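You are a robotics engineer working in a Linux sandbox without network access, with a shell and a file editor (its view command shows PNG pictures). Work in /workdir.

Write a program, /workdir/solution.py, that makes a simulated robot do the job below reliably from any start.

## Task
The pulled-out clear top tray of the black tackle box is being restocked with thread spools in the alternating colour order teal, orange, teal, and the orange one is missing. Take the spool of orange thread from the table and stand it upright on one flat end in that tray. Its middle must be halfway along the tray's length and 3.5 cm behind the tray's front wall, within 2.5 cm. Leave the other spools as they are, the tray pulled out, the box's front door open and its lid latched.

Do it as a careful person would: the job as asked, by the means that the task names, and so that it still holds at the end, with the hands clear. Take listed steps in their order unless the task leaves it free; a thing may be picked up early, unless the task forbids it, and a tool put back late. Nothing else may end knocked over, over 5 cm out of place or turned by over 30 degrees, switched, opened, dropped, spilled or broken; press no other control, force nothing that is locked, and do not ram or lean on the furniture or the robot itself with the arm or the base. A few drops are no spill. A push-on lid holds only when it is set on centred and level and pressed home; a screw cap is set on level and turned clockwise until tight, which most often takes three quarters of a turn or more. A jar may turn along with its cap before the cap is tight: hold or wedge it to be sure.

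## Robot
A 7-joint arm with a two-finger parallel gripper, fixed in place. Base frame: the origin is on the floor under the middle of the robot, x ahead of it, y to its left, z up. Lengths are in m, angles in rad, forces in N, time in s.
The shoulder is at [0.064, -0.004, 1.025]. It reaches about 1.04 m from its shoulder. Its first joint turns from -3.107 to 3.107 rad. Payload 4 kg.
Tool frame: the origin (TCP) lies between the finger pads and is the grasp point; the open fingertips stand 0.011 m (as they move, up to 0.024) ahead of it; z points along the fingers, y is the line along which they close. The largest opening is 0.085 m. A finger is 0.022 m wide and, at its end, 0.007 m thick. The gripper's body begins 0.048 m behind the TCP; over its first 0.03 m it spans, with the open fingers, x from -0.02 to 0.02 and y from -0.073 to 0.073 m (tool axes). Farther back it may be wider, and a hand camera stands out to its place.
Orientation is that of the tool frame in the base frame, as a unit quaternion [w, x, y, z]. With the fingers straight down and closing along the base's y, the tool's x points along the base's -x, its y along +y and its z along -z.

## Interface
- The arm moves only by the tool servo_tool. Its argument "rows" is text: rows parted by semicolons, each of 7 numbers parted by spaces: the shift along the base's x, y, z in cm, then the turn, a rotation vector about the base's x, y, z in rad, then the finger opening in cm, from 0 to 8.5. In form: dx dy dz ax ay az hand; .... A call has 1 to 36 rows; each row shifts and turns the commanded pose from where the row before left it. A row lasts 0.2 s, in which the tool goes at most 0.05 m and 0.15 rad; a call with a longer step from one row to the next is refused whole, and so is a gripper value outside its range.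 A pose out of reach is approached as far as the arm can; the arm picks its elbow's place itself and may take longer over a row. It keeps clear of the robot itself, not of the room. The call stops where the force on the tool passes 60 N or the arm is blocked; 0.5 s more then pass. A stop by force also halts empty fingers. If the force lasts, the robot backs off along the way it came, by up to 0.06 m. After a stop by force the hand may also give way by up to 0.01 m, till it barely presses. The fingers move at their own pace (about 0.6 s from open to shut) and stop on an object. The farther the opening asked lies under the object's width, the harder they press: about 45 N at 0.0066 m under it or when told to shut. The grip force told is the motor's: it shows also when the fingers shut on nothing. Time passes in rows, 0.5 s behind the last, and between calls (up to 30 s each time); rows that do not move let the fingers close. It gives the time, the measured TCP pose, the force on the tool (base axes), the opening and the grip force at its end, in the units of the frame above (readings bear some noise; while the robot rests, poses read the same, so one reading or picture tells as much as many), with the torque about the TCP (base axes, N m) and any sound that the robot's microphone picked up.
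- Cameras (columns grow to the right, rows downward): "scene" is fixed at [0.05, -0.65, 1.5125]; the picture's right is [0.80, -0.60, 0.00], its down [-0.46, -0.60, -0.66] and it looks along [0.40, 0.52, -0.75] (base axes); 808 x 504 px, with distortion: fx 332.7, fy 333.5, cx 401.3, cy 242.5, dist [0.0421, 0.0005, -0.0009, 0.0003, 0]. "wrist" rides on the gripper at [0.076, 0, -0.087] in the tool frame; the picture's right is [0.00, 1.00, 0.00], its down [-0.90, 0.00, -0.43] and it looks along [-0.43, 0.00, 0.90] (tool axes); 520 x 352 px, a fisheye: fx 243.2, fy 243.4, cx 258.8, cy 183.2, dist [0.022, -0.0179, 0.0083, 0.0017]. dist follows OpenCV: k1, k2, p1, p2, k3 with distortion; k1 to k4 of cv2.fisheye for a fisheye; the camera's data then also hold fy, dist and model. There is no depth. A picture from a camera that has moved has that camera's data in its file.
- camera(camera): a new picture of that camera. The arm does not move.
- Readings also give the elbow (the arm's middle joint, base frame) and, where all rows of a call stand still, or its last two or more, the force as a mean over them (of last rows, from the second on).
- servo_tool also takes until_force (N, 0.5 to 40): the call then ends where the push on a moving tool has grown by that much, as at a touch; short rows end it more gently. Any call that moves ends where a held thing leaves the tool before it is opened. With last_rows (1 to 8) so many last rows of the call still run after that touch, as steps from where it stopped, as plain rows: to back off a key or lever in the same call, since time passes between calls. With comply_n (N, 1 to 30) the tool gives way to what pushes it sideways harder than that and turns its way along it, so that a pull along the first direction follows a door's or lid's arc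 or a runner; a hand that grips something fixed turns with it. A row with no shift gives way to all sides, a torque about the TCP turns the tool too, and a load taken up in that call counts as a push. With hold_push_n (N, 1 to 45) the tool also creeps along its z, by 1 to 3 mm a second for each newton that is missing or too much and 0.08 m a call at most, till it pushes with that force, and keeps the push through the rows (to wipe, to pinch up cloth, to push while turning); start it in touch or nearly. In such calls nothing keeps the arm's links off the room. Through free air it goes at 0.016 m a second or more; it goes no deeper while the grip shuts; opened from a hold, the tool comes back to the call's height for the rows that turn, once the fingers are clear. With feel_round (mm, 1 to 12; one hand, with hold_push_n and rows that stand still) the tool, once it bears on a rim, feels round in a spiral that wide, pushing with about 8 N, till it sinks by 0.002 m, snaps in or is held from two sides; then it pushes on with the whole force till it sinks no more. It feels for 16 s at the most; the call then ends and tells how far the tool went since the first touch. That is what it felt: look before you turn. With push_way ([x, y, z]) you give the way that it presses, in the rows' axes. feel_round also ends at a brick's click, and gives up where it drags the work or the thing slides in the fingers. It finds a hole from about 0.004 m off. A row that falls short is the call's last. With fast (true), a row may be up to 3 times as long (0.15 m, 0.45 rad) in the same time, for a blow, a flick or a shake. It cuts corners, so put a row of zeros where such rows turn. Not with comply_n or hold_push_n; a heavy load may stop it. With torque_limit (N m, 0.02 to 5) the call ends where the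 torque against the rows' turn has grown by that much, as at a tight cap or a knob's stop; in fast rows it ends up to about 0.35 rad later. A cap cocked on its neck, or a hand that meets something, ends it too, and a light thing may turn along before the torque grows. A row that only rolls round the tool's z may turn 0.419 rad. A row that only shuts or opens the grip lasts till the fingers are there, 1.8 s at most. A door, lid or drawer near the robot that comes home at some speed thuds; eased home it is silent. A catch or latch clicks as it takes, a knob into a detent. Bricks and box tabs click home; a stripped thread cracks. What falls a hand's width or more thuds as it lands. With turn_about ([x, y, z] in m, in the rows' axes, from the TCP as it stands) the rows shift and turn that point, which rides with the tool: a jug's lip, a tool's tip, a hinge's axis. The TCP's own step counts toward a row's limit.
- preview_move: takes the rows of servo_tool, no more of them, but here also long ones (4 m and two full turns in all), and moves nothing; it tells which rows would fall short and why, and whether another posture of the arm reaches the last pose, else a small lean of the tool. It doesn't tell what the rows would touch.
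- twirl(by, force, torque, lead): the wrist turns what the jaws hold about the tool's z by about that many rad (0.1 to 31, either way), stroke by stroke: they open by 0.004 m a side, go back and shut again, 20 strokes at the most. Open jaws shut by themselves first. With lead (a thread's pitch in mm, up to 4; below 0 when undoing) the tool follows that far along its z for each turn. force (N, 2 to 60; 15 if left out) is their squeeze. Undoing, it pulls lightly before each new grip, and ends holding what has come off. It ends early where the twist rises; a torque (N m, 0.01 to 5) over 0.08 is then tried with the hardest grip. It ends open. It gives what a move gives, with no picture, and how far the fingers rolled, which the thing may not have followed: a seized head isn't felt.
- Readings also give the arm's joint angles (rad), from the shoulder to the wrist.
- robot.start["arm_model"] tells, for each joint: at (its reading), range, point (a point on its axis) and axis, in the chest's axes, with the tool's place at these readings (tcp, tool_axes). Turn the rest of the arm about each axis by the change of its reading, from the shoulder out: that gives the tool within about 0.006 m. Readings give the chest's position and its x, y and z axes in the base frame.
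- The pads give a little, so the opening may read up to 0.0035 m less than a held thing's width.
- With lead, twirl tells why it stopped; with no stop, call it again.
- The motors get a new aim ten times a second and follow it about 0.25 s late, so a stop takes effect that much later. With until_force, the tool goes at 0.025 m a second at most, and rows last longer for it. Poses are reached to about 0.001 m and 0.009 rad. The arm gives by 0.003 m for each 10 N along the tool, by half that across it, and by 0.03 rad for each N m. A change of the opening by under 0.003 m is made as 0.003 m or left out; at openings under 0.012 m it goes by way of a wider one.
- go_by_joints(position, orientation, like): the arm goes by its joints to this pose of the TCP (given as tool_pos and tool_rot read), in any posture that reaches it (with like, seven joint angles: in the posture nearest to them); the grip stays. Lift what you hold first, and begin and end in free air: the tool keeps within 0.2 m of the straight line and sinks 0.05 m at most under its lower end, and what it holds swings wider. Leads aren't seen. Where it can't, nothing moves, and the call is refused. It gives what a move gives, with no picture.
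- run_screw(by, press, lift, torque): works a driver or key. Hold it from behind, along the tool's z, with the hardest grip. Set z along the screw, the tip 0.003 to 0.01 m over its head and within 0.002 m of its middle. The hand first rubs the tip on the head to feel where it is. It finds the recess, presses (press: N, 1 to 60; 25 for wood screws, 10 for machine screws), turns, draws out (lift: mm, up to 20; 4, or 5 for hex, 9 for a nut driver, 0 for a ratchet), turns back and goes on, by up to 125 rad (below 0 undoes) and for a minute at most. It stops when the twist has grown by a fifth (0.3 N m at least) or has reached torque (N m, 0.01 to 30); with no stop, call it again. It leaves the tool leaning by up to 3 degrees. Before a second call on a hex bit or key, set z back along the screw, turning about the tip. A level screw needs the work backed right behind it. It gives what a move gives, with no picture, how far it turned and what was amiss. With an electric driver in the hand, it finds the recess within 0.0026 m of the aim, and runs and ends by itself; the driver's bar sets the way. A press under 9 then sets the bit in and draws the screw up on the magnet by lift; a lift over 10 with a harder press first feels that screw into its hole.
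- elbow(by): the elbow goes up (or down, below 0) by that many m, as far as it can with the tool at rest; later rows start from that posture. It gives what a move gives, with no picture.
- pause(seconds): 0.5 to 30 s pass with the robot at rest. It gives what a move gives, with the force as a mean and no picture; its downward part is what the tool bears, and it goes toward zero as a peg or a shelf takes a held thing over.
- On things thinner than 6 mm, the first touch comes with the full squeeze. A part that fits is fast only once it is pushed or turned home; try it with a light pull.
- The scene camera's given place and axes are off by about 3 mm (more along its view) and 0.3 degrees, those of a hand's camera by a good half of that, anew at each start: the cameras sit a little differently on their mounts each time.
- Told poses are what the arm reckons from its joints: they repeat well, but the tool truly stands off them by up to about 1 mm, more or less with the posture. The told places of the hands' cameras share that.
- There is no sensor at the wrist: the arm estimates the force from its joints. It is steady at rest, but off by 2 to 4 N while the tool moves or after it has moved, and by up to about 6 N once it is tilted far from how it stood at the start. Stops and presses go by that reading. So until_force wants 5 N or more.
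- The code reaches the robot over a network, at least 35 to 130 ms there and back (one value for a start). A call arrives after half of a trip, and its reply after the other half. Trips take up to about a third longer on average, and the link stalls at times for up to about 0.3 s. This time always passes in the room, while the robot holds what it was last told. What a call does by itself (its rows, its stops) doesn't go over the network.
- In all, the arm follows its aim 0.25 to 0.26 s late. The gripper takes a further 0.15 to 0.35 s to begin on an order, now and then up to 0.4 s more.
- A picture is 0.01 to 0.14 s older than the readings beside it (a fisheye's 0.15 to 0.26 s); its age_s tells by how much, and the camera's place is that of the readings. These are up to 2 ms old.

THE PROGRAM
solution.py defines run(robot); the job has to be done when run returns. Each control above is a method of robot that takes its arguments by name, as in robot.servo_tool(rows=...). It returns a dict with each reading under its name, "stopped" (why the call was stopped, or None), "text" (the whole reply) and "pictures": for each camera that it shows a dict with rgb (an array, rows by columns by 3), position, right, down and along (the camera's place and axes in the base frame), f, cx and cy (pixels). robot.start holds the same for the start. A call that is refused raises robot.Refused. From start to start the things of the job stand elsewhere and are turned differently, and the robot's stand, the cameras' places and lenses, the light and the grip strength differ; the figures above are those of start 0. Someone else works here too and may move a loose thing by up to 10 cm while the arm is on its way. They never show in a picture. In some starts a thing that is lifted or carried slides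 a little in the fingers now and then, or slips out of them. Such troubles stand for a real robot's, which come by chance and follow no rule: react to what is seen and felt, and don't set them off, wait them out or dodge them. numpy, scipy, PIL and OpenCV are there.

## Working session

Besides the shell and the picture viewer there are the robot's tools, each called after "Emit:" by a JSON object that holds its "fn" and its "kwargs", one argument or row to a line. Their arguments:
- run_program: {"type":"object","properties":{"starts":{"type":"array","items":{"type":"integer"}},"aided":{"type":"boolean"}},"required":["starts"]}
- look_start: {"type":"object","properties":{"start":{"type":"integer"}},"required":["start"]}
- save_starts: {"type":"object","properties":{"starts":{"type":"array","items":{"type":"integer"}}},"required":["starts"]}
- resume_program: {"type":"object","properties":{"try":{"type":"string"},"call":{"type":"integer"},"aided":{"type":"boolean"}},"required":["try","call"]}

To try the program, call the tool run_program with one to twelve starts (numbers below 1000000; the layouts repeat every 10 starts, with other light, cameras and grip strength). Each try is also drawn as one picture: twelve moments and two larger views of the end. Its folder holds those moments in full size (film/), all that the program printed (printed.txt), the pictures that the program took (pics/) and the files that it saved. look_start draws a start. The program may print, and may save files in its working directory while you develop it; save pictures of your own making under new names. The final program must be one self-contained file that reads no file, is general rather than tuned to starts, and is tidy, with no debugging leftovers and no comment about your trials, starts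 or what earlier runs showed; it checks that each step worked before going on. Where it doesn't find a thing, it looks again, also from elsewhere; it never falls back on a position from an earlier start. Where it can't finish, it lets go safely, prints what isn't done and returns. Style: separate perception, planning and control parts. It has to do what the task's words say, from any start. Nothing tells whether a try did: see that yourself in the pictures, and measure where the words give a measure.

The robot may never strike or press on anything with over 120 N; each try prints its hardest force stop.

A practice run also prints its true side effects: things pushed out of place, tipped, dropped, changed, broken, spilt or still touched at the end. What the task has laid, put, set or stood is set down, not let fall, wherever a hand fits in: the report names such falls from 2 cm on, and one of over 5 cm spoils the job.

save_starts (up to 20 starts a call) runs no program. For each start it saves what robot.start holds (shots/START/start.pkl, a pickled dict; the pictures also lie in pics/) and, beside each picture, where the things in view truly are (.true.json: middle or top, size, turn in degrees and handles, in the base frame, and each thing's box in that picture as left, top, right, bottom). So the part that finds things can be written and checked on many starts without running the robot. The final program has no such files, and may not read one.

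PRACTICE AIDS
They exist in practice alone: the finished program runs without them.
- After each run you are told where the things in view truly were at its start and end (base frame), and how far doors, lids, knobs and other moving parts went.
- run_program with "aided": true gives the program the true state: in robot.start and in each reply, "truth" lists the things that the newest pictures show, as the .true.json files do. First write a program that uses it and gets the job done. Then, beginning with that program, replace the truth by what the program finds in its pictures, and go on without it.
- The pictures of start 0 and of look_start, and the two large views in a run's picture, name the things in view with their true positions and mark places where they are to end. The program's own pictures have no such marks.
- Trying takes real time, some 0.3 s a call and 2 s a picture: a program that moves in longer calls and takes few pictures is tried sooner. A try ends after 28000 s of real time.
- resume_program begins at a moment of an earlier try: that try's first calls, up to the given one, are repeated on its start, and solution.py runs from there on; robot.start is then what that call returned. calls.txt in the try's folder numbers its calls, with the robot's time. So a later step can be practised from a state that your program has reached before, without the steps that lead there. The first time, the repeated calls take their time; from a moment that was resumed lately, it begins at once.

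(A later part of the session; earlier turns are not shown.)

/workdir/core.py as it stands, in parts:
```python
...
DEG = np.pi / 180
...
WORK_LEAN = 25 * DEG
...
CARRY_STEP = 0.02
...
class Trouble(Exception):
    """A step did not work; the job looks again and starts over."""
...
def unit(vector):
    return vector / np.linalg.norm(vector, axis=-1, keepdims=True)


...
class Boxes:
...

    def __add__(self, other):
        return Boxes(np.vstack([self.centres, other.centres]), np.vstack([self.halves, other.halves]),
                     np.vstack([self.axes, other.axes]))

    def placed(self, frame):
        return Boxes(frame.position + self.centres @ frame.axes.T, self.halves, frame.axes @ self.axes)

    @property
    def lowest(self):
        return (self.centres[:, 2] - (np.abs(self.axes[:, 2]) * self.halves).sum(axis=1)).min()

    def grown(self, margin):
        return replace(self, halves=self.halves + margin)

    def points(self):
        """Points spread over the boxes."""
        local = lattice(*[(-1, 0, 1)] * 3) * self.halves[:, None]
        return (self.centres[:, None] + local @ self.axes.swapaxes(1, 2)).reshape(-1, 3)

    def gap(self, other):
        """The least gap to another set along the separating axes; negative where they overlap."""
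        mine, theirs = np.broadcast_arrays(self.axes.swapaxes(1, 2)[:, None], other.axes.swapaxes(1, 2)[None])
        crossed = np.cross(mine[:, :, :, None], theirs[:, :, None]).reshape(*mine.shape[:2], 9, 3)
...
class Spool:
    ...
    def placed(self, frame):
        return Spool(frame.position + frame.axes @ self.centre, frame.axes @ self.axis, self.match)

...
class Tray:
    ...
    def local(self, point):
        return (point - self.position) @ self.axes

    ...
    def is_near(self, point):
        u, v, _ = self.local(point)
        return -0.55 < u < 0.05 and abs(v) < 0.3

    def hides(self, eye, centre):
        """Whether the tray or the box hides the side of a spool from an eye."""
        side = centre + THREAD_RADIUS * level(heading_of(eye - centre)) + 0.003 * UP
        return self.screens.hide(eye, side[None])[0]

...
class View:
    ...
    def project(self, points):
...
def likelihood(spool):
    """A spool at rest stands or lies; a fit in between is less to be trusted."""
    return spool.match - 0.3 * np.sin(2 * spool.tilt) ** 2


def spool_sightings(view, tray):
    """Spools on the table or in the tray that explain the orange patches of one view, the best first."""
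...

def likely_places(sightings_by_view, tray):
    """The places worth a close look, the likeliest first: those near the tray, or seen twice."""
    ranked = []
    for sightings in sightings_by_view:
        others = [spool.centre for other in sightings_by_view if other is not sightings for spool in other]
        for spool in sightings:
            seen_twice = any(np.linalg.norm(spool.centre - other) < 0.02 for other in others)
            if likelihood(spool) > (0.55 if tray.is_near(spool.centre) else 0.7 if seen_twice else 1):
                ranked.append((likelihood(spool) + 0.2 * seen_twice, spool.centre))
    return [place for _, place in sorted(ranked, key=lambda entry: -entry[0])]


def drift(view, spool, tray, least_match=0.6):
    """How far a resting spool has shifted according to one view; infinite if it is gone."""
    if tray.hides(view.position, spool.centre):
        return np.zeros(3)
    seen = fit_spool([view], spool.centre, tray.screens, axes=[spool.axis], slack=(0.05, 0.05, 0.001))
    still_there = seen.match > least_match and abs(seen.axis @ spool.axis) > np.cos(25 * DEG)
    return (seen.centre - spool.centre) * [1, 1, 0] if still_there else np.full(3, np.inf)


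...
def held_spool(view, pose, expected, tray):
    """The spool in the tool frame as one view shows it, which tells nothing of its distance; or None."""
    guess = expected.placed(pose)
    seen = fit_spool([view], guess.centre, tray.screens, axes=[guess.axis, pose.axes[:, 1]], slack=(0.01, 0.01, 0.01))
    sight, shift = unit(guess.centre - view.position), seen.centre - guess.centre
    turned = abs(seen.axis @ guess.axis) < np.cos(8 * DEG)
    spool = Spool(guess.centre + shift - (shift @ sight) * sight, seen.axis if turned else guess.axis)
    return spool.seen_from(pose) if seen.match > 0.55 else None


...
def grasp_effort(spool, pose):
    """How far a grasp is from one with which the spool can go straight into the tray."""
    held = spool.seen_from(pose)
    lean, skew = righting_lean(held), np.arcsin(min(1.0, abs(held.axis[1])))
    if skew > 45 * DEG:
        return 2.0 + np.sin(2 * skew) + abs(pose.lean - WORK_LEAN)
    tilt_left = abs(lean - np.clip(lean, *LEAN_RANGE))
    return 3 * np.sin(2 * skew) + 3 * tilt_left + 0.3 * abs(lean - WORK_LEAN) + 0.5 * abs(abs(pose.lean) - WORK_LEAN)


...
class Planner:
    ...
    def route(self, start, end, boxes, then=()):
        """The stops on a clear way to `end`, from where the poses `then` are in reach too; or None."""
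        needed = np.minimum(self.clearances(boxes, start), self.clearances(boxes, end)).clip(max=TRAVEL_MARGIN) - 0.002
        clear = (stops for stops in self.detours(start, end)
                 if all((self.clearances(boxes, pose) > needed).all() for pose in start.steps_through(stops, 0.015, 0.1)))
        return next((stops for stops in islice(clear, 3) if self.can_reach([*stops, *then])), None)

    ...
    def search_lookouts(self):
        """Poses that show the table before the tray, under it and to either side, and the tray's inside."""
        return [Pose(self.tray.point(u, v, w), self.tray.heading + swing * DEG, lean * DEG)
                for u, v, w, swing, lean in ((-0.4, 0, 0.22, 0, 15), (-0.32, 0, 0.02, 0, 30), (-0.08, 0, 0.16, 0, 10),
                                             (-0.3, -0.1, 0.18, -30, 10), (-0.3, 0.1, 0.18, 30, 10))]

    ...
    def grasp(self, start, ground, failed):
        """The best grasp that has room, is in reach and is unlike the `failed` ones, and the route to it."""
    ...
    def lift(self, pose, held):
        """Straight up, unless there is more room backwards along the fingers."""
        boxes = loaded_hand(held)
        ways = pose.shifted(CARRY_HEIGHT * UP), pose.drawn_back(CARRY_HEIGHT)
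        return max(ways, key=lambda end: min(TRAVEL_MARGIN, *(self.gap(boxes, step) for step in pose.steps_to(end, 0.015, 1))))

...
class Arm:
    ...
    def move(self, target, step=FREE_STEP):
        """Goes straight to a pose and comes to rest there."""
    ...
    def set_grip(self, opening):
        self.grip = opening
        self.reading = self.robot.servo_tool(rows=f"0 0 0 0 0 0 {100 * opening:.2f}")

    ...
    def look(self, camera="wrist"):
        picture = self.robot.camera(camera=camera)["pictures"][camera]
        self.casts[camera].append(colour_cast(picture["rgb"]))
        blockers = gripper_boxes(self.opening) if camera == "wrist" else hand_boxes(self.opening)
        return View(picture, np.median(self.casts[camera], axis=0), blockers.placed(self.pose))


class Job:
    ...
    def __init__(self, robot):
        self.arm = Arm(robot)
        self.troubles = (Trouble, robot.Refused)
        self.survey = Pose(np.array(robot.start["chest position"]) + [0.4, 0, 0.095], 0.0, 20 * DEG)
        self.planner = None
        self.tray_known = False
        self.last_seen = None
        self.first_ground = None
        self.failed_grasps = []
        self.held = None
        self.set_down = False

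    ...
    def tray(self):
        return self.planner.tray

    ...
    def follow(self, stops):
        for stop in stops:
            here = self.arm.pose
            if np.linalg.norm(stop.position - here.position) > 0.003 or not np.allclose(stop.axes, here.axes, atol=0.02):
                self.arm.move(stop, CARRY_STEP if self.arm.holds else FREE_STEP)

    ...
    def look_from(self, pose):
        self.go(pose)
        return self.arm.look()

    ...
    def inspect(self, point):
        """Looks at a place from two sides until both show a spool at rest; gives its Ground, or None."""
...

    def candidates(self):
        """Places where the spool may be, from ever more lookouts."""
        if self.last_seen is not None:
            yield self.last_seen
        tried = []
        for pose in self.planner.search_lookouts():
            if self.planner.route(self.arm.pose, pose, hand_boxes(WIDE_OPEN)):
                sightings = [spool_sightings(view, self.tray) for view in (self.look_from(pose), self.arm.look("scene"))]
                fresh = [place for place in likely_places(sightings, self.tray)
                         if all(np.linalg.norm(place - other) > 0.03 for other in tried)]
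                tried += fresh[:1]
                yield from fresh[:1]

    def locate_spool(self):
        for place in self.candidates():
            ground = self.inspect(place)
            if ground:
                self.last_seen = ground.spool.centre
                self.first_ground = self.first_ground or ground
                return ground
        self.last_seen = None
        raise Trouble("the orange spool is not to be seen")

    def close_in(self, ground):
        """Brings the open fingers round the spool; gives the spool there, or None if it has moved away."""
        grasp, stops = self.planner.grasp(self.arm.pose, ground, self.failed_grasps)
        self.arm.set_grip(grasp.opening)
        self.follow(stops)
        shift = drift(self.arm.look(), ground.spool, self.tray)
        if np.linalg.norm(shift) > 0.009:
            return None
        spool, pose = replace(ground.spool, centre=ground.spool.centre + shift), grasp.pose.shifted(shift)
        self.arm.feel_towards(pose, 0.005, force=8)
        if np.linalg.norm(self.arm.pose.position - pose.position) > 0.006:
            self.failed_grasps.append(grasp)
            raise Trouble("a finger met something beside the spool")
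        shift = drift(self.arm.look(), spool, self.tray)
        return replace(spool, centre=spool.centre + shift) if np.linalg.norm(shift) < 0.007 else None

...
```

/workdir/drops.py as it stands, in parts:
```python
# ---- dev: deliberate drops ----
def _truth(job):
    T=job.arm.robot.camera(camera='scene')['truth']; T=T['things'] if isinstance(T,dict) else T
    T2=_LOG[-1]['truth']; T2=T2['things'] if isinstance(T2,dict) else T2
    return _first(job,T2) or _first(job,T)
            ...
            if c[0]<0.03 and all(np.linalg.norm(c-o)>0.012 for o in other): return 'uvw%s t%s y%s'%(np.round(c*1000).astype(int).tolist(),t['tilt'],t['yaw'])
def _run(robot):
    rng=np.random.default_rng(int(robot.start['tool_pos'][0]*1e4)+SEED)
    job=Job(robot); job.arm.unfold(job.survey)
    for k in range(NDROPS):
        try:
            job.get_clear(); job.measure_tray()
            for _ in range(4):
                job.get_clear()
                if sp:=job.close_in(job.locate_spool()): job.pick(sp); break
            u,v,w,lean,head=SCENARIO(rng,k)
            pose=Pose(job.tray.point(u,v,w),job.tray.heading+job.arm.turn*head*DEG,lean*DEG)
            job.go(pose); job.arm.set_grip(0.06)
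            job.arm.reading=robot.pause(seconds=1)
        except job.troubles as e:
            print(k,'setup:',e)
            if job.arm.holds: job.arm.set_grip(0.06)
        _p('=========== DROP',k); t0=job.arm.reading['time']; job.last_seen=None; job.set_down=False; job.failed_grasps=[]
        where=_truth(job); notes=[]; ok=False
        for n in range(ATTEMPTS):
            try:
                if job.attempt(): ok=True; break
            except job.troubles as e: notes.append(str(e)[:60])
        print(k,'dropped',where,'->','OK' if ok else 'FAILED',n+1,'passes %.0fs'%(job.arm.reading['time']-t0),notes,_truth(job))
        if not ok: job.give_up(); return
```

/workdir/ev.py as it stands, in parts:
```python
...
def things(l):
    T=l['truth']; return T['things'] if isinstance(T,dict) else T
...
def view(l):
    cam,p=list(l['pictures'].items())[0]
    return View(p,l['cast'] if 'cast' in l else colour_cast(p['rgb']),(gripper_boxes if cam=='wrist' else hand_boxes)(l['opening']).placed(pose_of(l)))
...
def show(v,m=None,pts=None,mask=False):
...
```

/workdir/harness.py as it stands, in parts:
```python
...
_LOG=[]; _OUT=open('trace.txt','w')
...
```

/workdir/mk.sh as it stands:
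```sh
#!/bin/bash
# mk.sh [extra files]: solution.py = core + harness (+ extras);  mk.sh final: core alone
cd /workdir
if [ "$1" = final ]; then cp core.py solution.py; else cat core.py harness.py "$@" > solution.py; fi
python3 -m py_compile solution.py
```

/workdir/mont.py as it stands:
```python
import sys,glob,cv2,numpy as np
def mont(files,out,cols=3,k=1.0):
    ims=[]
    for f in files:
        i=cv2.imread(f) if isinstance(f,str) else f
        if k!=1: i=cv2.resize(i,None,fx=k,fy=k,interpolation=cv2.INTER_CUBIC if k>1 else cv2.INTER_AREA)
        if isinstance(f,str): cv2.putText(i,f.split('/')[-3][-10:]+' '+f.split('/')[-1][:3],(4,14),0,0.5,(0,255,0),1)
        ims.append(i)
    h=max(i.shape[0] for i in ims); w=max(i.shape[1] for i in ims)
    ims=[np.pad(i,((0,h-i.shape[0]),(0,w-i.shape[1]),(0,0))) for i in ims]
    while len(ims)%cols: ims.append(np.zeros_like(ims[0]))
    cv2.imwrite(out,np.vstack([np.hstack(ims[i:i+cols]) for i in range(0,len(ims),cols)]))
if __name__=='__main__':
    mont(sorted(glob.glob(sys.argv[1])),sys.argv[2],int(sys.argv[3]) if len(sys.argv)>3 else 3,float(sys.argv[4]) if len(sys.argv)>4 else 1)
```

```bash
cd /workdir && grep -nE "^(====|inspect|grasp|set_grip \[0.0|held_spool|feel|drift|release|.*RAISED)" runs/008_start2/trace.txt | grep -v "^[0-9]*:drift  -> \[-\?0.00" | sed 's/@P//; s/ [0-9.]*s$//' | cut -c1-170 | head -90
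```

```text
25:inspect [[0.5452, -0.0435, 0.7665]] -> S([0.5512, -0.0519, 0.7667] ax[0.0, 0.0, 1.0] t0 m0.82) 
26:grasp  -> [P([0.545, -0.053, 0.785] h7 l25) o0.062, [P([0.524, -0.055, 0.83] h7 l25)]] 
27:set_grip [0.062] -> None ([0.517, -0.035, 0.856] h-18 l10) t=27.5 F=[-1.6, -0.6, -0.2] o=0.0619
31:feel_towards [P([0.545, -0.052, 0.785] h7 l25), 0.005] -> False ([0.546, -0.052, 0.784] h7 l25) t=32.7 F=[-2.4, -0.4, 3.0] o=0.0619
34:set_grip [0.0] -> None ([0.546, -0.052, 0.784] h7 l25) t=34.6 F=[-2.4, -0.4, 3.0] o=0.0317
38:set_grip [0.06] -> None ([0.591, -0.046, 0.824] h-132 l-45) t=45.1 F=[-0.6, 0.3, 1.5] o=0.0603
39:=========== DROP 0
40:set_grip [0.085] -> None ([0.591, -0.046, 0.824] h-132 l-45) t=48.3 F=[-0.6, 0.3, 1.5] o=0.0853
61:inspect [[0.5626, -0.0149, 0.7674]] -> S([0.5647, -0.0204, 0.7701] ax[-0.67, 0.74, 0.0] t90 m0.90) 
62:grasp  -> [P([0.573, -0.03, 0.784] h-48 l-45) o0.062, [P([0.603, -0.063, 0.829] h-48 l-45)]] 
63:set_grip [0.062] -> None ([0.534, -0.006, 0.858] h-18 l10) t=71.2 F=[-1.2, -0.9, 1.2] o=0.0624
67:feel_towards [P([0.572, -0.029, 0.784] h-48 l-45), 0.005] -> False ([0.573, -0.03, 0.783] h-48 l-45) t=79.5 F=[1.4, 0.1, 0.3] o=0.0624
70:set_grip [0.0] -> None ([0.573, -0.03, 0.784] h-48 l-45) t=81.6 F=[1.9, 0.1, 0.4] o=0.0317
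73:held_spool  -> S([0.001, -0.003, 0.02] ax[0.7, 0.0, 0.71] t45 m0.00) 
74:release_in_tray  -> None 
75:release_on_table  -> [P([0.577, -0.048, 0.782] h15 l45), [P([0.573, -0.03, 0.829] h-48 l-45), P([0.573, -0.03, 0.879] h-48 l-45), P([0.577, -0.048, 0.879] h15 l45), P(
80:feel_towards [P([0.577, -0.048, 0.77] h15 l45), 0.002] -> True ([0.578, -0.048, 0.782] h15 l45) t=95.7 F=[0.2, -0.8, 1.6] o=0.0317
81:set_grip [0.052] -> None ([0.578, -0.048, 0.782] h15 l45) t=96.9 F=[0.2, -0.9, 1.6] o=0.052
83:set_grip [0.085] -> None ([0.529, -0.061, 0.832] h15 l45) t=99.8 F=[-1.2, 0.0, 1.0] o=0.0853
99:inspect [[0.5916, -0.0474, 0.7673]] -> S([0.5889, -0.0469, 0.7673] ax[0.0, 0.0, 1.0] t0 m0.88) 
100:grasp  -> [P([0.583, -0.049, 0.785] h22 l25) o0.062, [P([0.563, -0.057, 0.83] h22 l25)]] 
101:set_grip [0.062] -> None ([0.563, -0.038, 0.857] h-18 l10) t=114.8 F=[-0.2, -1.3, 0.2] o=0.0619
105:feel_towards [P([0.584, -0.049, 0.785] h22 l25), 0.005] -> False ([0.585, -0.049, 0.785] h22 l25) t=120.3 F=[-2.1, -2.3, 2.9] o=0.0619
108:set_grip [0.0] -> None ([0.585, -0.048, 0.785] h22 l25) t=122.4 F=[-2.0, -2.3, 3.0] o=0.0304
111:held_spool  -> S([0.0028, -0.0019, 0.0189] ax[-0.42, 0.0, -0.91] t25 m0.00) 
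112:release_in_tray  -> P([0.817, -0.023, 0.895] h7 l25) 
115:held_spool  -> S([0.0024, -0.0019, 0.0187] ax[-0.42, 0.0, -0.91] t25 m0.00) 
116:release_in_tray  -> P([0.817, -0.023, 0.894] h7 l25) 
119:held_spool  -> S([0.0025, -0.0016, 0.0187] ax[-0.42, 0.0, -0.91] t25 m0.00) 
120:release_in_tray  -> P([0.817, -0.023, 0.895] h7 l25) 
122:feel_towards [P([0.817, -0.023, 0.883] h7 l25), 0.002] -> True ([0.818, -0.024, 0.895] h7 l25) t=133.9 F=[-0.9, -1.2, 1.7] o=0.0304
123:set_grip [0.052] -> None ([0.817, -0.024, 0.895] h7 l25) t=135.2 F=[-0.9, -1.3, 0.9] o=0.0525
125:set_grip [0.085] -> None ([0.794, -0.027, 0.945] h7 l25) t=138.2 F=[-0.2, -0.7, 0.8] o=0.0853
141:inspect [[0.8232, -0.0244, 0.877]] -> S([0.8216, -0.0253, 0.8779] ax[0.0, 0.0, 1.0] t0 m0.89) 
155:drift  -> [0.0, -0.0003, -0.0] 
157:inspect [[0.8216, -0.0253, 0.8779]] -> S([0.8214, -0.0253, 0.8783] ax[0.0, 0.0, 1.0] t0 m0.91) 
158:grasp  -> [P([0.817, -0.026, 0.896] h7 l17) o0.062, [P([0.804, -0.028, 0.941] h7 l17)]] 
159:set_grip [0.062] -> None ([0.793, -0.016, 0.969] h-18 l10) t=162.2 F=[-0.5, -1.7, 0.4] o=0.0624
163:feel_towards [P([0.82, -0.026, 0.896] h7 l17), 0.005] -> False ([0.82, -0.026, 0.896] h7 l17) t=166.9 F=[-1.4, 0.3, 0.6] o=0.0624
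165:drift  -> [0.0, 0.0, 0.0] 
166:set_grip [0.0] -> None ([0.82, -0.026, 0.896] h7 l17) t=168.9 F=[-1.6, -1.1, -0.2] o=0.0304
168:set_grip [0.06] -> None ([0.82, -0.026, 0.941] h7 l17) t=172.1 F=[-0.8, 0.1, -0.8] o=0.0603
169:=========== DROP 1
170:set_grip [0.085] -> None ([0.82, -0.026, 0.941] h7 l17) t=173.7 F=[-0.7, 0.1, -0.9] o=0.0853
188:inspect [[0.3786, -0.1794, 0.7658]] -> None 
208:inspect [[0.8244, -0.028, 0.8753]] -> S([0.8222, -0.0277, 0.8776] ax[0.0, 0.0, 1.0] t0 m0.87) 
209:grasp  -> [P([0.818, -0.028, 0.895] h7 l17) o0.062, [P([0.804, -0.03, 0.94] h7 l17)]] 
210:set_grip [0.062] -> None ([0.798, -0.019, 0.967] h-18 l10) t=209.2 F=[-1.0, -1.3, -0.1] o=0.0624
214:feel_towards [P([0.821, -0.028, 0.895] h7 l17), 0.005] -> False ([0.821, -0.029, 0.894] h7 l17) t=213.9 F=[-1.9, 1.1, 2.2] o=0.0624
216:drift  -> [0.0, 0.0, 0.0] 
217:set_grip [0.0] -> None ([0.821, -0.028, 0.895] h7 l17) t=216.0 F=[0.1, 0.5, 0.5] o=0.0304
220:held_spool  -> S([0.0027, -0.0019, 0.0189] ax[-0.29, 0.0, -0.96] t17 m0.00) 
221:release_in_tray  -> P([0.82, -0.021, 0.894] h7 l17) 
224:held_spool  -> S([0.0025, -0.0022, 0.0188] ax[-0.29, 0.0, -0.96] t17 m0.00) 
225:release_in_tray  -> P([0.82, -0.021, 0.894] h7 l17) 
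228:held_spool  -> S([0.0026, -0.0017, 0.0189] ax[-0.29, 0.0, -0.96] t17 m0.00) 
229:release_in_tray  -> P([0.82, -0.021, 0.894] h7 l17) 
231:feel_towards [P([0.82, -0.021, 0.882] h7 l17), 0.002] -> True ([0.82, -0.021, 0.895] h7 l17) t=226.1 F=[-0.6, 0.7, 2.1] o=0.0304
232:set_grip [0.052] -> None ([0.82, -0.021, 0.895] h7 l17) t=227.3 F=[-0.5, 0.6, 1.7] o=0.0525
234:set_grip [0.085] -> None ([0.806, -0.023, 0.945] h7 l17) t=230.1 F=[0.6, 1.6, 0.3] o=0.0853
250:inspect [[0.8237, -0.0221, 0.8762]] -> S([0.8228, -0.0228, 0.8781] ax[0.0, 0.0, 1.0] t0 m0.84) 
266:inspect [[0.8228, -0.0228, 0.8781]] -> S([0.8229, -0.0228, 0.8776] ax[0.0, 0.0, 1.0] t0 m0.87) 
267:grasp  -> [P([0.816, -0.024, 0.896] h7 l25) o0.062, [P([0.796, -0.026, 0.941] h7 l25)]] 
268:set_grip [0.062] -> None ([0.795, -0.014, 0.968] h-18 l10) t=254.6 F=[-1.5, -0.3, 0.7] o=0.0624
271:drift  -> [0.0, 0.0, 0.0] 
272:feel_towards [P([0.816, -0.024, 0.896] h7 l25), 0.005] -> False ([0.817, -0.024, 0.895] h7 l25) t=259.6 F=[-1.8, 1.6, 2.1] o=0.0624
274:drift  -> [0.0, 0.0, 0.0] 
275:set_grip [0.0] -> None ([0.817, -0.024, 0.896] h7 l25) t=261.6 F=[-1.8, 1.6, 2.1] o=0.0304
280:set_grip [0.06] -> None ([0.661, -0.033, 0.817] h-133 l-45) t=275.5 F=[1.3, -0.9, 2.3] o=0.0603
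281:=========== DROP 2
282:set_grip [0.085] -> None ([0.661, -0.033, 0.817] h-133 l-45) t=278.5 F=[1.4, -1.0, 2.3] o=0.0853
301:drift  -> [-0.0, -0.0003, -0.0] 
303:inspect [[0.6199, -0.0823, 0.7657]] -> S([0.6179, -0.0816, 0.7688] ax[-0.65, 0.76, 0.0] t90 m0.92) 
304:grasp  -> [P([0.61, -0.073, 0.783] h-49 l42) o0.062, [P([0.584, -0.042, 0.828] h-49 l42)]] 
305:set_grip [0.062] -> None ([0.591, -0.073, 0.856] h-18 l10) t=301.7 F=[-0.1, -1.8, 0.3] o=0.0624
309:feel_towards [P([0.611, -0.076, 0.783] h-49 l42), 0.005] -> False ([0.611, -0.077, 0.782] h-49 l42) t=307.6 F=[-3.0, 0.2, 1.9] o=0.0624
311:drift  -> [inf, inf, inf] 
313:set_grip [0.085] -> None ([0.584, -0.046, 0.828] h-49 l42) t=310.7 F=[-2.2, -1.7, 0.0] o=0.0853
323:inspect [[0.6179, -0.0816, 0.7688]] -> S([0.6178, -0.082, 0.769] ax[-0.65, 0.76, 0.0] t90 m0.91) 
324:grasp  -> [P([0.61, -0.073, 0.783] h-49 l42) o0.062, [P([0.584, -0.042, 0.828] h-49 l42)]] 
325:set_grip [0.062] -> None ([0.59, -0.072, 0.859] h-18 l10) t=321.1 F=[-1.2, -0.8, 1.3] o=0.0624
329:feel_towards [P([0.613, -0.077, 0.783] h-49 l42), 0.005] -> False ([0.614, -0.077, 0.783] h-50 l42) t=327.0 F=[-2.7, -0.2, 2.1] o=0.0624
331:drift  -> [inf, inf, inf] 
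333:set_grip [0.085] -> None ([0.587, -0.046, 0.828] h-49 l42) t=330.1 F=[-1.3, -0.1, -0.7] o=0.0853
343:inspect [[0.6178, -0.082, 0.769]] -> S([0.6175, -0.082, 0.7688] ax[-0.65, 0.76, 0.0] t90 m0.92) 
344:grasp  -> [P([0.61, -0.073, 0.783] h-50 l42) o0.062, [P([0.584, -0.042, 0.828] h-50 l42)]] 
345:set_grip [0.062] -> None ([0.59, -0.073, 0.859] h-18 l10) t=340.5 F=[-0.9, -0.6, 1.5] o=0.0624
349:feel_towards [P([0.611, -0.076, 0.783] h-50 l42), 0.005] -> False ([0.611, -0.075, 0.783] h-50 l42) t=346.4 F=[-4.2, 1.3, 1.6] o=0.0624
351:drift  -> [inf, inf, inf] 
353:set_grip [0.085] -> None ([0.584, -0.044, 0.828] h-50 l42) t=349.5 F=[-3.5, -1.2, -0.3] o=0.0853
```

```bash
cd /workdir && grep -nE "^(====|inspect|grasp|set_grip \[0.0|feel|release_on|.*RAISED)" runs/008_start9/trace.txt | sed 's/@P//; s/ [0-9.]*s$//' | cut -c1-150 | head -24; cat > t.py <<'E'
from ev import *
log=pickle.load(open('runs/008_start9/log.pkl','rb')); last=None
for i,l in enumerate(log):
    o=[(t['centre'],t['tilt']) for t in things(l) if 'spool' in t['name'] and t['centre'][2]<0.8]
    if o!=last and o: print(i,l['time'],o); last=o
ims=[]
for i,l in enumerate(log):
    if 'wrist' not in l['pictures']: continue
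    v=view(l)
    for t in things(l)[:1]:
        c=np.array(t['centre'])
        if 'spool' in t['name'] and t['tilt'] in(0,180) and c[2]<0.8 and np.linalg.norm(c-v.position)<0.135 and len(ims)<12:
            u=np.round(v.project(c)).astype(int); im=cv2.resize(np.pad(show(v),((50,50),(50,50),(0,0)))[u[1]:u[1]+100,u[0]:u[0]+100],None,fx=3,fy=3,interpolation=cv2.INTER_CUBIC); cv2.putText(im,'t%d'%t['tilt'],(2,12),0,0.5,(255,0,0),1); ims.append(im)
mont(ims,'pics/a.png',4)
E
python3 t.py
```

```text
25:inspect [[0.5034, -0.0083, 0.7646]] -> S([0.5015, -0.0026, 0.7678] ax[0.0, 0.0, 1.0] t0 m0.80) 
26:grasp  -> [P([0.495, -0.003, 0.786] h7 l25) o0.062, [P([0.474, -0.006, 0.831] h7 l25)]] 
27:set_grip [0.062] -> None ([0.478, -0.024, 0.855] h32 l10) t=26.8 F=[0.9, -0.8, -3.1] o=0.0624
31:set_grip [0.085] -> None ([0.475, -0.007, 0.831] h7 l25) t=30.1 F=[-2.1, -0.3, 0.5] o=0.0851
41:inspect [[0.5015, -0.0026, 0.7678]] -> S([0.4494, 0.0215, 0.7672] ax[0.0, 0.0, 1.0] t0 m0.65) 
42:grasp  -> [P([0.444, 0.026, 0.785] h-38 l25) o0.062, [P([0.428, 0.038, 0.83] h-38 l25)]] 
43:set_grip [0.062] -> None ([0.477, -0.018, 0.858] h32 l10) t=38.5 F=[0.8, 0.1, -3.1] o=0.0624
47:feel_towards [P([0.443, 0.025, 0.785] h-38 l25), 0.005] -> False ([0.442, 0.025, 0.784] h-38 l25) t=44.7 F=[-1.9, 3.5, -2.8] o=0.0624
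50:set_grip [0.0] -> None ([0.443, 0.026, 0.785] h-38 l25) t=46.2 F=[-1.2, 2.0, -2.8] o=0.0317
53:set_grip [0.06] -> None ([0.564, 0.015, 0.832] h149 l-45) t=56.6 F=[-1.1, -1.2, -3.2] o=0.0601
54:=========== DROP 0
55:set_grip [0.085] -> None ([0.564, 0.015, 0.832] h149 l-45) t=59.6 F=[-1.0, -1.3, -3.2] o=0.0851
76:inspect [[0.5299, -0.0061, 0.7638]] -> S([0.5261, -0.0009, 0.7685] ax[0.38, 0.93, 0.0] t90 m0.86) 
77:grasp  -> [P([0.531, 0.011, 0.782] h68 l-45) o0.062, [P([0.548, 0.052, 0.827] h68 l-45)]] 
78:set_grip [0.062] -> None ([0.505, -0.022, 0.854] h32 l10) t=81.7 F=[0.8, 0.7, -1.9] o=0.062
82:feel_towards [P([0.534, 0.013, 0.782] h68 l-45), 0.005] -> False ([0.533, 0.012, 0.782] h67 l-45) t=88.2 F=[-1.4, 0.5, -1.6] o=0.062
85:set_grip [0.0] -> None ([0.533, 0.012, 0.782] h67 l-45) t=90.0 F=[-1.2, 0.3, -2.1] o=0.032
90:release_on_table  -> [P([0.443, 0.036, 0.782] h45 l45), [P([0.533, 0.012, 0.827] h67 l-45), P([0.533, 0.012, 0.877] h67 l-45), P([0.443, 0.036, 0.8
95:feel_towards [P([0.443, 0.036, 0.77] h45 l45), 0.002] -> True ([0.444, 0.036, 0.782] h45 l45) t=103.3 F=[-1.4, 0.4, -1.5] o=0.032
96:set_grip [0.052] -> None ([0.444, 0.036, 0.782] h45 l45) t=104.5 F=[-1.7, 0.4, -2.3] o=0.0525
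98:set_grip [0.085] -> None ([0.408, 0.001, 0.832] h45 l45) t=107.2 F=[-1.4, 0.8, -1.6] o=0.0851
114:inspect [[0.4564, 0.0422, 0.7676]] -> S([0.4543, 0.0422, 0.7671] ax[0.0, 0.0, 1.0] t0 m0.75) 
115:grasp  -> [P([0.449, 0.038, 0.785] h37 l25) o0.062, [P([0.432, 0.025, 0.83] h37 l25)]] 
116:set_grip [0.062] -> None ([0.431, 0.026, 0.857] h32 l10) t=121.4 F=[-1.2, 1.5, -1.0] o=0.0624
0 7.9 [([0.5, 0.0, 0.768], 0), ([0.48, 0.1, 0.768], 0)]
2 12.7 [([0.5, 0.0, 0.768], 0), ([0.905, 0.046, 0.794], 0)]
3 15.8 [([0.5, 0.0, 0.768], 0), ([0.48, 0.1, 0.768], 0)]
7 28.8 [([0.448, 0.024, 0.768], 0), ([0.48, 0.1, 0.768], 0)]
12 66.1 [([0.525, 0.003, 0.77], 90), ([0.48, 0.1, 0.768], 0)]
13 68.1 [([0.525, 0.003, 0.77], 90), ([0.905, 0.046, 0.794], 0)]
14 71.2 [([0.525, 0.003, 0.77], 90), ([0.48, 0.1, 0.768], 0)]
20 91.4 [([0.48, 0.1, 0.768], 0)]
21 110.4 [([0.452, 0.045, 0.768], 0), ([0.48, 0.1, 0.768], 0)]
22 112.2 [([0.452, 0.045, 0.768], 0), ([0.905, 0.046, 0.794], 0)]
23 115.1 [([0.452, 0.045, 0.768], 0), ([0.48, 0.1, 0.768], 0)]
27 129.6 [([0.48, 0.1, 0.768], 0)]
28 133.4 [([0.905, 0.046, 0.794], 0)]
29 135.4 [([0.905, 0.046, 0.794], 0), ([0.917, -0.053, 0.794], 0)]
30 145.7 [([0.48, 0.1, 0.768], 0)]
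31 147.4 [([0.905, 0.046, 0.794], 0)]
32 150.4 [([0.905, 0.046, 0.794], 0), ([0.893, 0.145, 0.794], 0)]
33 153.1 [([0.905, 0.046, 0.794], 0), ([0.917, -0.053, 0.794], 0)]
34 156.4 [([0.48, 0.1, 0.768], 0)]
35 158.4 [([0.905, 0.046, 0.794], 0)]
36 160.6 [([0.905, 0.046, 0.794], 0), ([0.893, 0.145, 0.794], 0)]
37 163.3 [([0.905, 0.046, 0.794], 0), ([0.917, -0.053, 0.794], 0)]
39 170.8 [([0.905, 0.046, 0.794], 0), ([0.917, -0.053, 0.794], 0), ([0.893, 0.145, 0.794], 0)]
40 194.2 [([0.51, 0.086, 0.768], 0), ([0.467, 0.108, 0.768], 0)]
41 195.9 [([0.51, 0.086, 0.768], 0), ([0.905, 0.046, 0.794], 0)]
42 198.9 [([0.51, 0.086, 0.768], 0), ([0.467, 0.108, 0.768], 0)]
48 217.0 [([0.467, 0.108, 0.768], 0)]
49 220.2 [([0.905, 0.046, 0.794], 0)]
50 222.3 [([0.905, 0.046, 0.794], 0), ([0.917, -0.053, 0.794], 0)]
51 232.3 [([0.467, 0.108, 0.768], 0)]
52 234.0 [([0.905, 0.046, 0.794], 0)]
53 236.2 [([0.905, 0.046, 0.794], 0), ([0.893, 0.145, 0.794], 0)]
54 239.0 [([0.905, 0.046, 0.794], 0), ([0.917, -0.053, 0.794], 0)]
55 242.3 [([0.467, 0.108, 0.768], 0)]
56 244.2 [([0.905, 0.046, 0.794], 0)]
57 246.5 [([0.905, 0.046, 0.794], 0), ([0.893, 0.145, 0.794], 0)]
58 249.3 [([0.905, 0.046, 0.794], 0), ([0.917, -0.053, 0.794], 0)]
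60 256.5 [([0.905, 0.046, 0.794], 0), ([0.917, -0.053, 0.794], 0), ([0.893, 0.145, 0.794], 0)]
61 279.1 [([0.532, 0.069, 0.768], 0), ([0.467, 0.108, 0.768], 0)]
62 281.0 [([0.532, 0.069, 0.768], 0), ([0.905, 0.046, 0.794], 0)]
63 284.1 [([0.532, 0.069, 0.768], 0), ([0.467, 0.108, 0.768], 0)]
69 303.1 [([0.467, 0.108, 0.768], 0)]
70 306.1 [([0.905, 0.046, 0.794], 0)]
71 308.1 [([0.905, 0.046, 0.794], 0), ([0.893, 0.145, 0.794], 0)]
72 318.1 [([0.467, 0.108, 0.768], 0)]
73 320.0 [([0.905, 0.046, 0.794], 0)]
74 322.1 [([0.905, 0.046, 0.794], 0), ([0.893, 0.145, 0.794], 0)]
75 324.9 [([0.905, 0.046, 0.794], 0), ([0.917, -0.053, 0.794], 0)]
76 328.1 [([0.467, 0.108, 0.768], 0)]
77 330.1 [([0.905, 0.046, 0.794], 0)]
78 332.2 [([0.905, 0.046, 0.794], 0), ([0.893, 0.145, 0.794], 0)]
79 335.0 [([0.905, 0.046, 0.794], 0), ([0.917, -0.053, 0.794], 0)]
81 342.5 [([0.905, 0.046, 0.794], 0), ([0.917, -0.053, 0.794], 0), ([0.893, 0.145, 0.794], 0)]
82 368.6 [([0.525, 0.008, 0.768], 180), ([0.467, 0.108, 0.768], 0)]
83 370.6 [([0.525, 0.008, 0.768], 180), ([0.905, 0.046, 0.794], 0)]
84 373.6 [([0.525, 0.008, 0.768], 180), ([0.467, 0.108, 0.768], 0)]
90 392.7 [([0.467, 0.108, 0.768], 0)]
91 397.5 [([0.536, 0.002, 0.768], 180), ([0.467, 0.108, 0.768], 0)]
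92 399.2 [([0.536, 0.002, 0.768], 180), ([0.905, 0.046, 0.794], 0)]
93 402.3 [([0.536, 0.002, 0.768], 180), ([0.467, 0.108, 0.768], 0)]
99 421.4 [([0.467, 0.108, 0.768], 0)]
100 424.4 [([0.905, 0.046, 0.794], 0)]
101 426.5 [([0.905, 0.046, 0.794], 0), ([0.917, -0.053, 0.794], 0)]
102 436.1 [([0.467, 0.108, 0.768], 0)]
103 437.9 [([0.905, 0.046, 0.794], 0)]
104 440.1 [([0.905, 0.046, 0.794], 0), ([0.893, 0.145, 0.794], 0)]
105 442.9 [([0.905, 0.046, 0.794], 0), ([0.917, -0.053, 0.794], 0)]
```

View /workdir/pics/a.png

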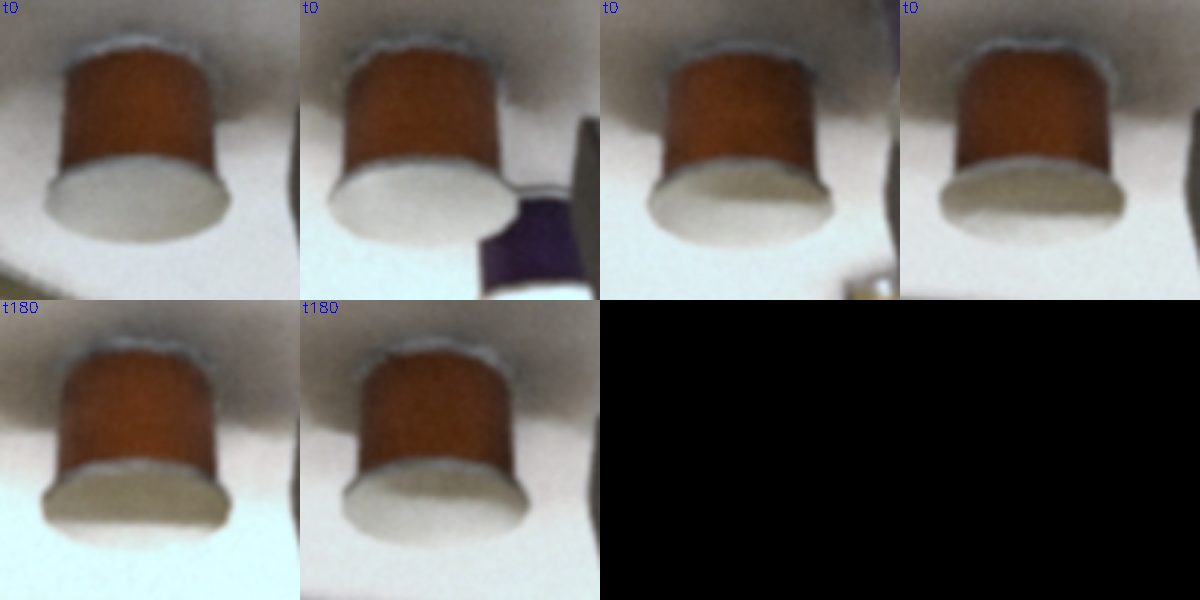

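```bash
cd /workdir && python3 - <<'E'
s=open('core.py').read()
def rep(a,b):
    global s
    assert s.count(a)==1,(s.count(a),a)
    s=s.replace(a,b)
rep('''    @property
    def foot(self):
        return np.array([*self.centre[:2], self.bottom])
''','''    @property
    def foot(self):
        return np.array([*self.centre[:2], self.bottom])

    def is_end_on(self, eye):
        """Whether a flange hides nearly all of the thread from an eye."""
        return abs(unit(eye - self.centre) @ self.axis) > np.cos(24 * DEG)
''')
rep('''    if tray.hides(view.position, spool.centre):
        return np.zeros(3)''','''    if spool.is_end_on(view.position) or tray.hides(view.position, spool.centre):
        return np.zeros(3)''')
rep('''    guess = expected.placed(pose)
''','''    guess = expected.placed(pose)
    if guess.is_end_on(view.position):
        return expected
''')
rep('''    return 3 * np.sin(2 * skew) + 3 * tilt_left + 0.3 * abs(lean - WORK_LEAN) + 0.5 * abs(abs(pose.lean) - WORK_LEAN)
''','''    return 3 * np.sin(2 * skew) + 3 * max(tilt_left - 8 * DEG, 0) + 0.7 * abs(pose.lean - WORK_LEAN)
''')
a=s.index('def likely_places('); b=s.index('def drift(')
s=s[:a]+'''def rated_places(sightings_by_view, tray):
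    """Ratings and places worth a close look, the best first: those near the tray, or seen twice."""
    rated = []
    for sightings in sightings_by_view:
        others = [spool.centre for other in sightings_by_view if other is not sightings for spool in other]
        for spool in sightings:
            seen_twice = any(np.linalg.norm(spool.centre - other) < 0.02 for other in others)
            if likelihood(spool) > (0.45 if tray.is_near(spool.centre) else 0.7 if seen_twice else 1):
                rated.append((likelihood(spool) + 0.2 * seen_twice, spool.centre))
    return sorted(rated, key=lambda entry: -entry[0])


'''+s[b:]
a=s.index('    def candidates(self):'); b=s.index('    def close_in(')
s=s[:a]+'''    def candidates(self):
        """Places where the spool may be, from ever more lookouts; the doubtful ones come last."""
        if self.last_seen is not None:
            yield self.last_seen
        sightings = []
        for pose in self.planner.search_lookouts():
            if self.planner.route(self.arm.pose, pose, self.hand):
                sightings += [spool_sightings(view, self.tray) for view in (self.look_from(pose), self.arm.look("scene"))]
                yield from (place for rating, place in rated_places(sightings[-2:], self.tray) if rating > 0.78)
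        yield from (place for _, place in rated_places(sightings[::2] + sightings[-1:], self.tray)[:6])

    def locate_spool(self):
        tried = []
        for place in self.candidates():
            if all(np.linalg.norm(place - other) > 0.015 for other in tried):
                tried.append(place)
                if ground := self.inspect(place):
                    self.last_seen = ground.spool.centre
                    self.first_ground = self.first_ground or ground
                    return ground
        self.last_seen = None
        raise Trouble("the orange spool is not to be seen")

'''+s[b:]
rep('''        self.arm.set_grip(grasp.opening)
        self.follow(stops)
''','''        self.tried_grasps.append(grasp)
        self.arm.set_grip(grasp.opening)
        self.follow(stops)
''')
rep('''            self.failed_grasps.append(grasp)
''','')
rep('''        self.last_seen = None
        self.arm.move(self.planner.lift(self.arm.pose, self.held), CARRY_STEP)
''','''        self.last_seen = None
        self.arm.move(self.planner.lift(self.arm.pose, self.held), CARRY_STEP)
        self.tried_grasps.clear()
''')
s=s.replace("self.failed_grasps","self.tried_grasps")
open('core.py','w').write(s)
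E
sed -i 's/job.failed_grasps=\[\]/job.tried_grasps=[]/; s/where=_truth(job); notes/job.arm.look(); where=_truth(job); notes/' drops.py
python3 - <<'E'
s=open('/workdir/drops.py').read()
a=s.index('def _truth'); b=s.index('def _run')
s=s[:a]+'''def _truth(job,first=0):
    out=None
    for l in _LOG[first:]:
        T=l['truth']; T=T['things'] if isinstance(T,dict) else T
        for t in T[:1]:
            c=job.tray.local(np.array(t.get('centre',[9,9,9])))
            other=[(-0.04,0.1,0.013),(-0.04,-0.1,0.013),(-0.3216,0.105,-0.097)]
            if 'spool' in t['name'] and c[0]<0.05 and all(np.linalg.norm(c-o)>0.012 for o in other):
                out='uvw%s t%s y%s'%(np.round(c*1000).astype(int).tolist(),t['tilt'],t['yaw'])
                if first: return out
    return out
'''+s[b:]
s=s.replace("job.arm.look(); where=_truth(job); notes","first=len(_LOG); notes").replace("print(k,'dropped',where,","print(k,'dropped',_truth(job,first),")
open('/workdir/drops.py','w').write(s)
E
cat > sc.py <<'E'
SEED=2; NDROPS=4
def SCENARIO(rng,k):
    return rng.uniform(-0.19,-0.13),rng.uniform(-0.03,0.03),rng.uniform(-0.01,0.07),rng.uniform(-15,45),rng.uniform(-10,20)
E
./mk.sh sc.py drops.py
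```

```text
(no output)
```

Emit:
{"fn": "run_program", "kwargs": {
  "starts": [2,9,14],
  "aided": true
}}

```text
start 2: the program ran to its end; ended at 450 s after 505 calls; force stops 0; side effects: none; picture: runs/009_start2/film.png
truly, at the start (base frame, m): thread spool middle [0.55, -0.05, 0.768], turned -90.0 degrees; tackle box top tray compartment top [0.862, -0.015, 0.865], turned -83.0 degrees; curtain ring middle [0.59, 0.175, 0.76], turned -90.0 degrees; curtain ring middle [0.59, 0.128, 0.76], turned -90.0 degrees; thread spool middle [0.53, 0.05, 0.768], turned -90.0 degrees; curtain ring middle [0.64, 0.175, 0.76], turned -90.0 degrees; curtain ring middle [0.64, 0.128, 0.76], turned -90.0 degrees
truly, at the end (base frame, m): thread spool middle [0.82, -0.022, 0.878], turned -87.0 degrees; tackle box top tray compartment top [0.858, -0.017, 0.865], turned -82.0 degrees; tackle box lid latch middle [0.867, -0.015, 0.979], turned to 0.0 degrees (shut 0.0, open 90.0); thread spool middle [0.832, -0.121, 0.878], turned -89.0 degrees; thread spool middle [0.805, 0.077, 0.878], turned -90.0 degrees; tackle box top tray middle [0.857, -0.017, 0.87], slid to 0.1192 (shut 0.0, open 0.12); tackle box handle middle [0.961, -0.003, 1.054], turned to -0.0 degrees (shut 0.0, open 90.0); thread spool middle [0.53, 0.05, 0.768], turned -90.0 degrees; tackle box front door middle [0.811, -0.021, 0.767], turned to 92.0 degrees (shut 0.0, open 92.0); tackle box lid middle [0.98, 0.0, 1.016], turned to -0.0 degrees (shut 0.0, open 100.0); cream tube middle [0.719, -0.22, 0.77], turned -165.0 degrees; curtain ring middle [0.64, 0.128, 0.76], turned -90.0 degrees; curtain ring middle [0.69, 0.128, 0.76], turned -90.0 degrees; curtain ring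 middle [0.59, 0.128, 0.76], turned -90.0 degrees; curtain ring middle [0.64, 0.175, 0.76], turned -90.0 degrees; curtain ring middle [0.69, 0.175, 0.76], turned -90.0 degrees
truly, parts that move: tackle box lid latch turns from 0 (shut) to 90 (open) degrees: 0 at the start, 0 to 0 on the way, 0 at the end; tackle box top tray slides from 0 (shut) to 120 (open) mm: 120 at the start, 119.2 to 120 on the way, 119.2 at the end; tackle box handle turns from 0 (shut) to 90 (open) degrees: -0 at the start, -0 to -0 on the way, -0 at the end; tackle box front door turns from 0 (shut) to 92 (open) degrees: 92 at the start, 92 to 92 on the way, 92 at the end; tackle box lid turns from 0 (shut) to 100 (open) degrees: -0 at the start, -0 to -0 on the way, -0 at the end; tackle box middle tray slides from 0 (shut) to 120 (open) mm: 0 at the start, 0 to 0.3 on the way, 0.3 at the end; tackle box bottom tray slides from 0 (shut) to 120 (open) mm: 0 at the start, 0 to 0.3 on the way, 0.3 at the end
0 dropped uvw[-335, -10, -96] t0 y-110.0 -> OK 2 passes 62s [] uvw[-40, 4, 14] t0 y-21.0
1 dropped uvw[-216, 13, -94] t90 y95.0 -> OK 3 passes 102s [] uvw[-38, 2, 14] t0 y-110.0
2 dropped uvw[-161, 29, -96] t0 y-114.0 -> OK 2 passes 62s [] uvw[-36, 3, 14] t0 y-27.0
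3 dropped uvw[-125, 3, -89] t36 y-62.0 -> OK 3 passes 94s [] uvw[-39, 4, 14] t0 y-87.0

start 9: the program ran to its end; ended at 438 s after 447 calls; force stops 0; side effects: spool was dropped, not set down; picture: runs/009_start9/film.png
truly, at the start (base frame, m): thread spool middle [0.5, 0.0, 0.768], turned -90.0 degrees; tackle box top tray compartment top [0.812, 0.035, 0.865], turned -83.0 degrees; catalog middle [0.485, -0.19, 0.757], turned -96.0 degrees; catalog middle [0.435, -0.42, 0.757], turned -98.0 degrees; nail polish bottle middle [0.535, -0.44, 0.787], turned -90.0 degrees; cream tube middle [0.611, -0.335, 0.77], turned -152.0 degrees; nail polish bottle middle [0.55, -0.485, 0.787], turned -90.0 degrees; cream tube middle [0.639, -0.376, 0.77], turned -152.0 degrees; cream tube middle [0.669, -0.25, 0.77], turned -170.0 degrees; cream tube middle [0.669, -0.17, 0.77], turned -165.0 degrees; cream tube middle [0.664, -0.422, 0.77], turned -150.0 degrees
truly, at the end (base frame, m): thread spool middle [0.772, 0.028, 0.878], turned 74.0 degrees; tackle box top tray compartment top [0.814, 0.035, 0.865], turned -83.0 degrees; tackle box lid latch middle [0.822, 0.036, 0.979], turned to 0.0 degrees (shut 0.0, open 90.0); thread spool middle [0.786, -0.069, 0.878], turned -90.0 degrees; thread spool middle [0.762, 0.129, 0.878], turned -90.0 degrees; tackle box top tray middle [0.813, 0.035, 0.87], slid to 0.1183 (shut 0.0, open 0.12); tackle box handle middle [0.916, 0.047, 1.054], turned to -0.0 degrees (shut 0.0, open 90.0); thread spool middle [0.48, 0.1, 0.768], turned -90.0 degrees; tackle box front door middle [0.765, 0.03, 0.767], turned to 92.0 degrees (shut 0.0, open 92.0); tackle box lid middle [0.934, 0.05, 1.016],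 turned to -0.0 degrees (shut 0.0, open 100.0); curtain ring middle [0.59, 0.178, 0.76], turned -90.0 degrees; curtain ring middle [0.64, 0.178, 0.76], turned -90.0 degrees; cream tube middle [0.669, -0.17, 0.77], turned -165.0 degrees; curtain ring middle [0.54, 0.178, 0.76], turned -90.0 degrees; curtain ring middle [0.59, 0.225, 0.76], turned -90.0 degrees; curtain ring middle [0.64, 0.225, 0.76], turned -90.0 degrees
truly, parts that move: tackle box lid latch turns from 0 (shut) to 90 (open) degrees: 0 at the start, 0 to 0 on the way, 0 at the end; tackle box top tray slides from 0 (shut) to 120 (open) mm: 120 at the start, 118.3 to 120 on the way, 118.3 at the end; tackle box handle turns from 0 (shut) to 90 (open) degrees: -0 at the start, -0 to -0 on the way, -0 at the end; tackle box front door turns from 0 (shut) to 92 (open) degrees: 92 at the start, 92 to 92 on the way, 92 at the end; tackle box lid turns from 0 (shut) to 100 (open) degrees: -0 at the start, -0 to -0 on the way, -0 at the end; tackle box middle tray slides from 0 (shut) to 120 (open) mm: 0 at the start, 0 to 0 on the way, 0 at the end; tackle box bottom tray slides from 0 (shut) to 120 (open) mm: 0 at the start, 0 to 0 on the way, 0 at the end
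0 dropped uvw[-187, 15, -94] t0 y-65.0 -> OK 2 passes 51s [] uvw[-40, 4, 16] t0 y-51.0
1 dropped uvw[-421, -26, -92] t90 y-99.0 -> OK 3 passes 100s [] uvw[-41, 3, 16] t0 y12.0
2 dropped uvw[-125, 15, -88] t31 y-17.0 -> OK 4 passes 110s ['a finger met something beside the spool'] uvw[-42, 3, 16] t0 y43.0
3 dropped uvw[-175, 14, -93] t0 y56.0 -> OK 2 passes 51s [] uvw[-44, 1, 17] t0 y74.0

start 14: the program ran to its end; ended at 622 s after 727 calls; force stops 0; side effects: spool tipped; thread spool was let fall 4 cm into its place; picture: runs/009_start14/film.png
truly, at the start (base frame, m): thread spool middle [0.55, -0.1, 0.768], turned -90.0 degrees; tackle box top tray compartment top [0.862, -0.065, 0.865], turned -83.0 degrees; curtain ring middle [0.59, 0.125, 0.76], turned -90.0 degrees; curtain ring middle [0.59, 0.078, 0.76], turned -90.0 degrees; thread spool middle [0.53, 0.0, 0.768], turned -90.0 degrees; curtain ring middle [0.64, 0.125, 0.76], turned -90.0 degrees; curtain ring middle [0.64, 0.078, 0.76], turned -90.0 degrees; curtain ring middle [0.69, 0.125, 0.76], turned -90.0 degrees
truly, at the end (base frame, m): thread spool middle [0.81, -0.077, 0.878], turned -31.0 degrees; tackle box top tray compartment top [0.863, -0.065, 0.865], turned -83.0 degrees; thread spool middle [0.53, 0.0, 0.768], turned -90.0 degrees; curtain ring middle [0.59, 0.078, 0.76], turned -90.0 degrees; curtain ring middle [0.59, 0.125, 0.76], turned -90.0 degrees; curtain ring middle [0.64, 0.078, 0.76], turned -90.0 degrees
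truly, parts that move: tackle box lid latch turns from 0 (shut) to 90 (open) degrees: 0 at the start, 0 to 0 on the way, 0 at the end; tackle box top tray slides from 0 (shut) to 120 (open) mm: 120 at the start, 119.3 to 120 on the way, 119.3 at the end; tackle box handle turns from 0 (shut) to 90 (open) degrees: -0 at the start, -0 to -0 on the way, -0 at the end; tackle box front door turns from 0 (shut) to 92 (open) degrees: 92 at the start, 92 to 92 on the way, 92 at the end; tackle box lid turns from 0 (shut) to 100 (open) degrees: -0 at the start, -0 to -0 on the way, -0 at the end; tackle box middle tray slides from 0 (shut) to 120 (open) mm: 0 at the start, 0 to 0 on the way, 0 at the end; tackle box bottom tray slides from 0 (shut) to 120 (open) mm: 0 at the start, 0 to 0 on the way, 0 at the end
0 dropped uvw[-233, 83, -90] t90 y70.0 -> OK 3 passes 118s ['the arm fell short of its aim'] uvw[-42, 4, 18] t180 y-14.0
1 dropped uvw[-264, -30, -93] t180 y-123.0 -> OK 2 passes 61s [] uvw[-41, 1, 17] t180 y-20.0
2 setup: there is no clear way for the hand
2 dropped uvw[-55, 0, 17] t180 y-31.0 -> FAILED 10 passes 348s ['the orange spool is not to be seen', 'the orange spool is not to be seen', 'the orange spool is not to be seen', 'the orange spool is not to be seen', 'the orange spool is not to be seen', 'the orange spool is not to be seen', 'the orange spool is not to be seen', 'the orange spool is not to be seen', 'the orange spool is not to be seen', 'the orange spool is not to be seen'] uvw[-55, 0, 17] t180 y-31.0
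Not done: the orange spool was not seen standing upright at its place in the tray.
```

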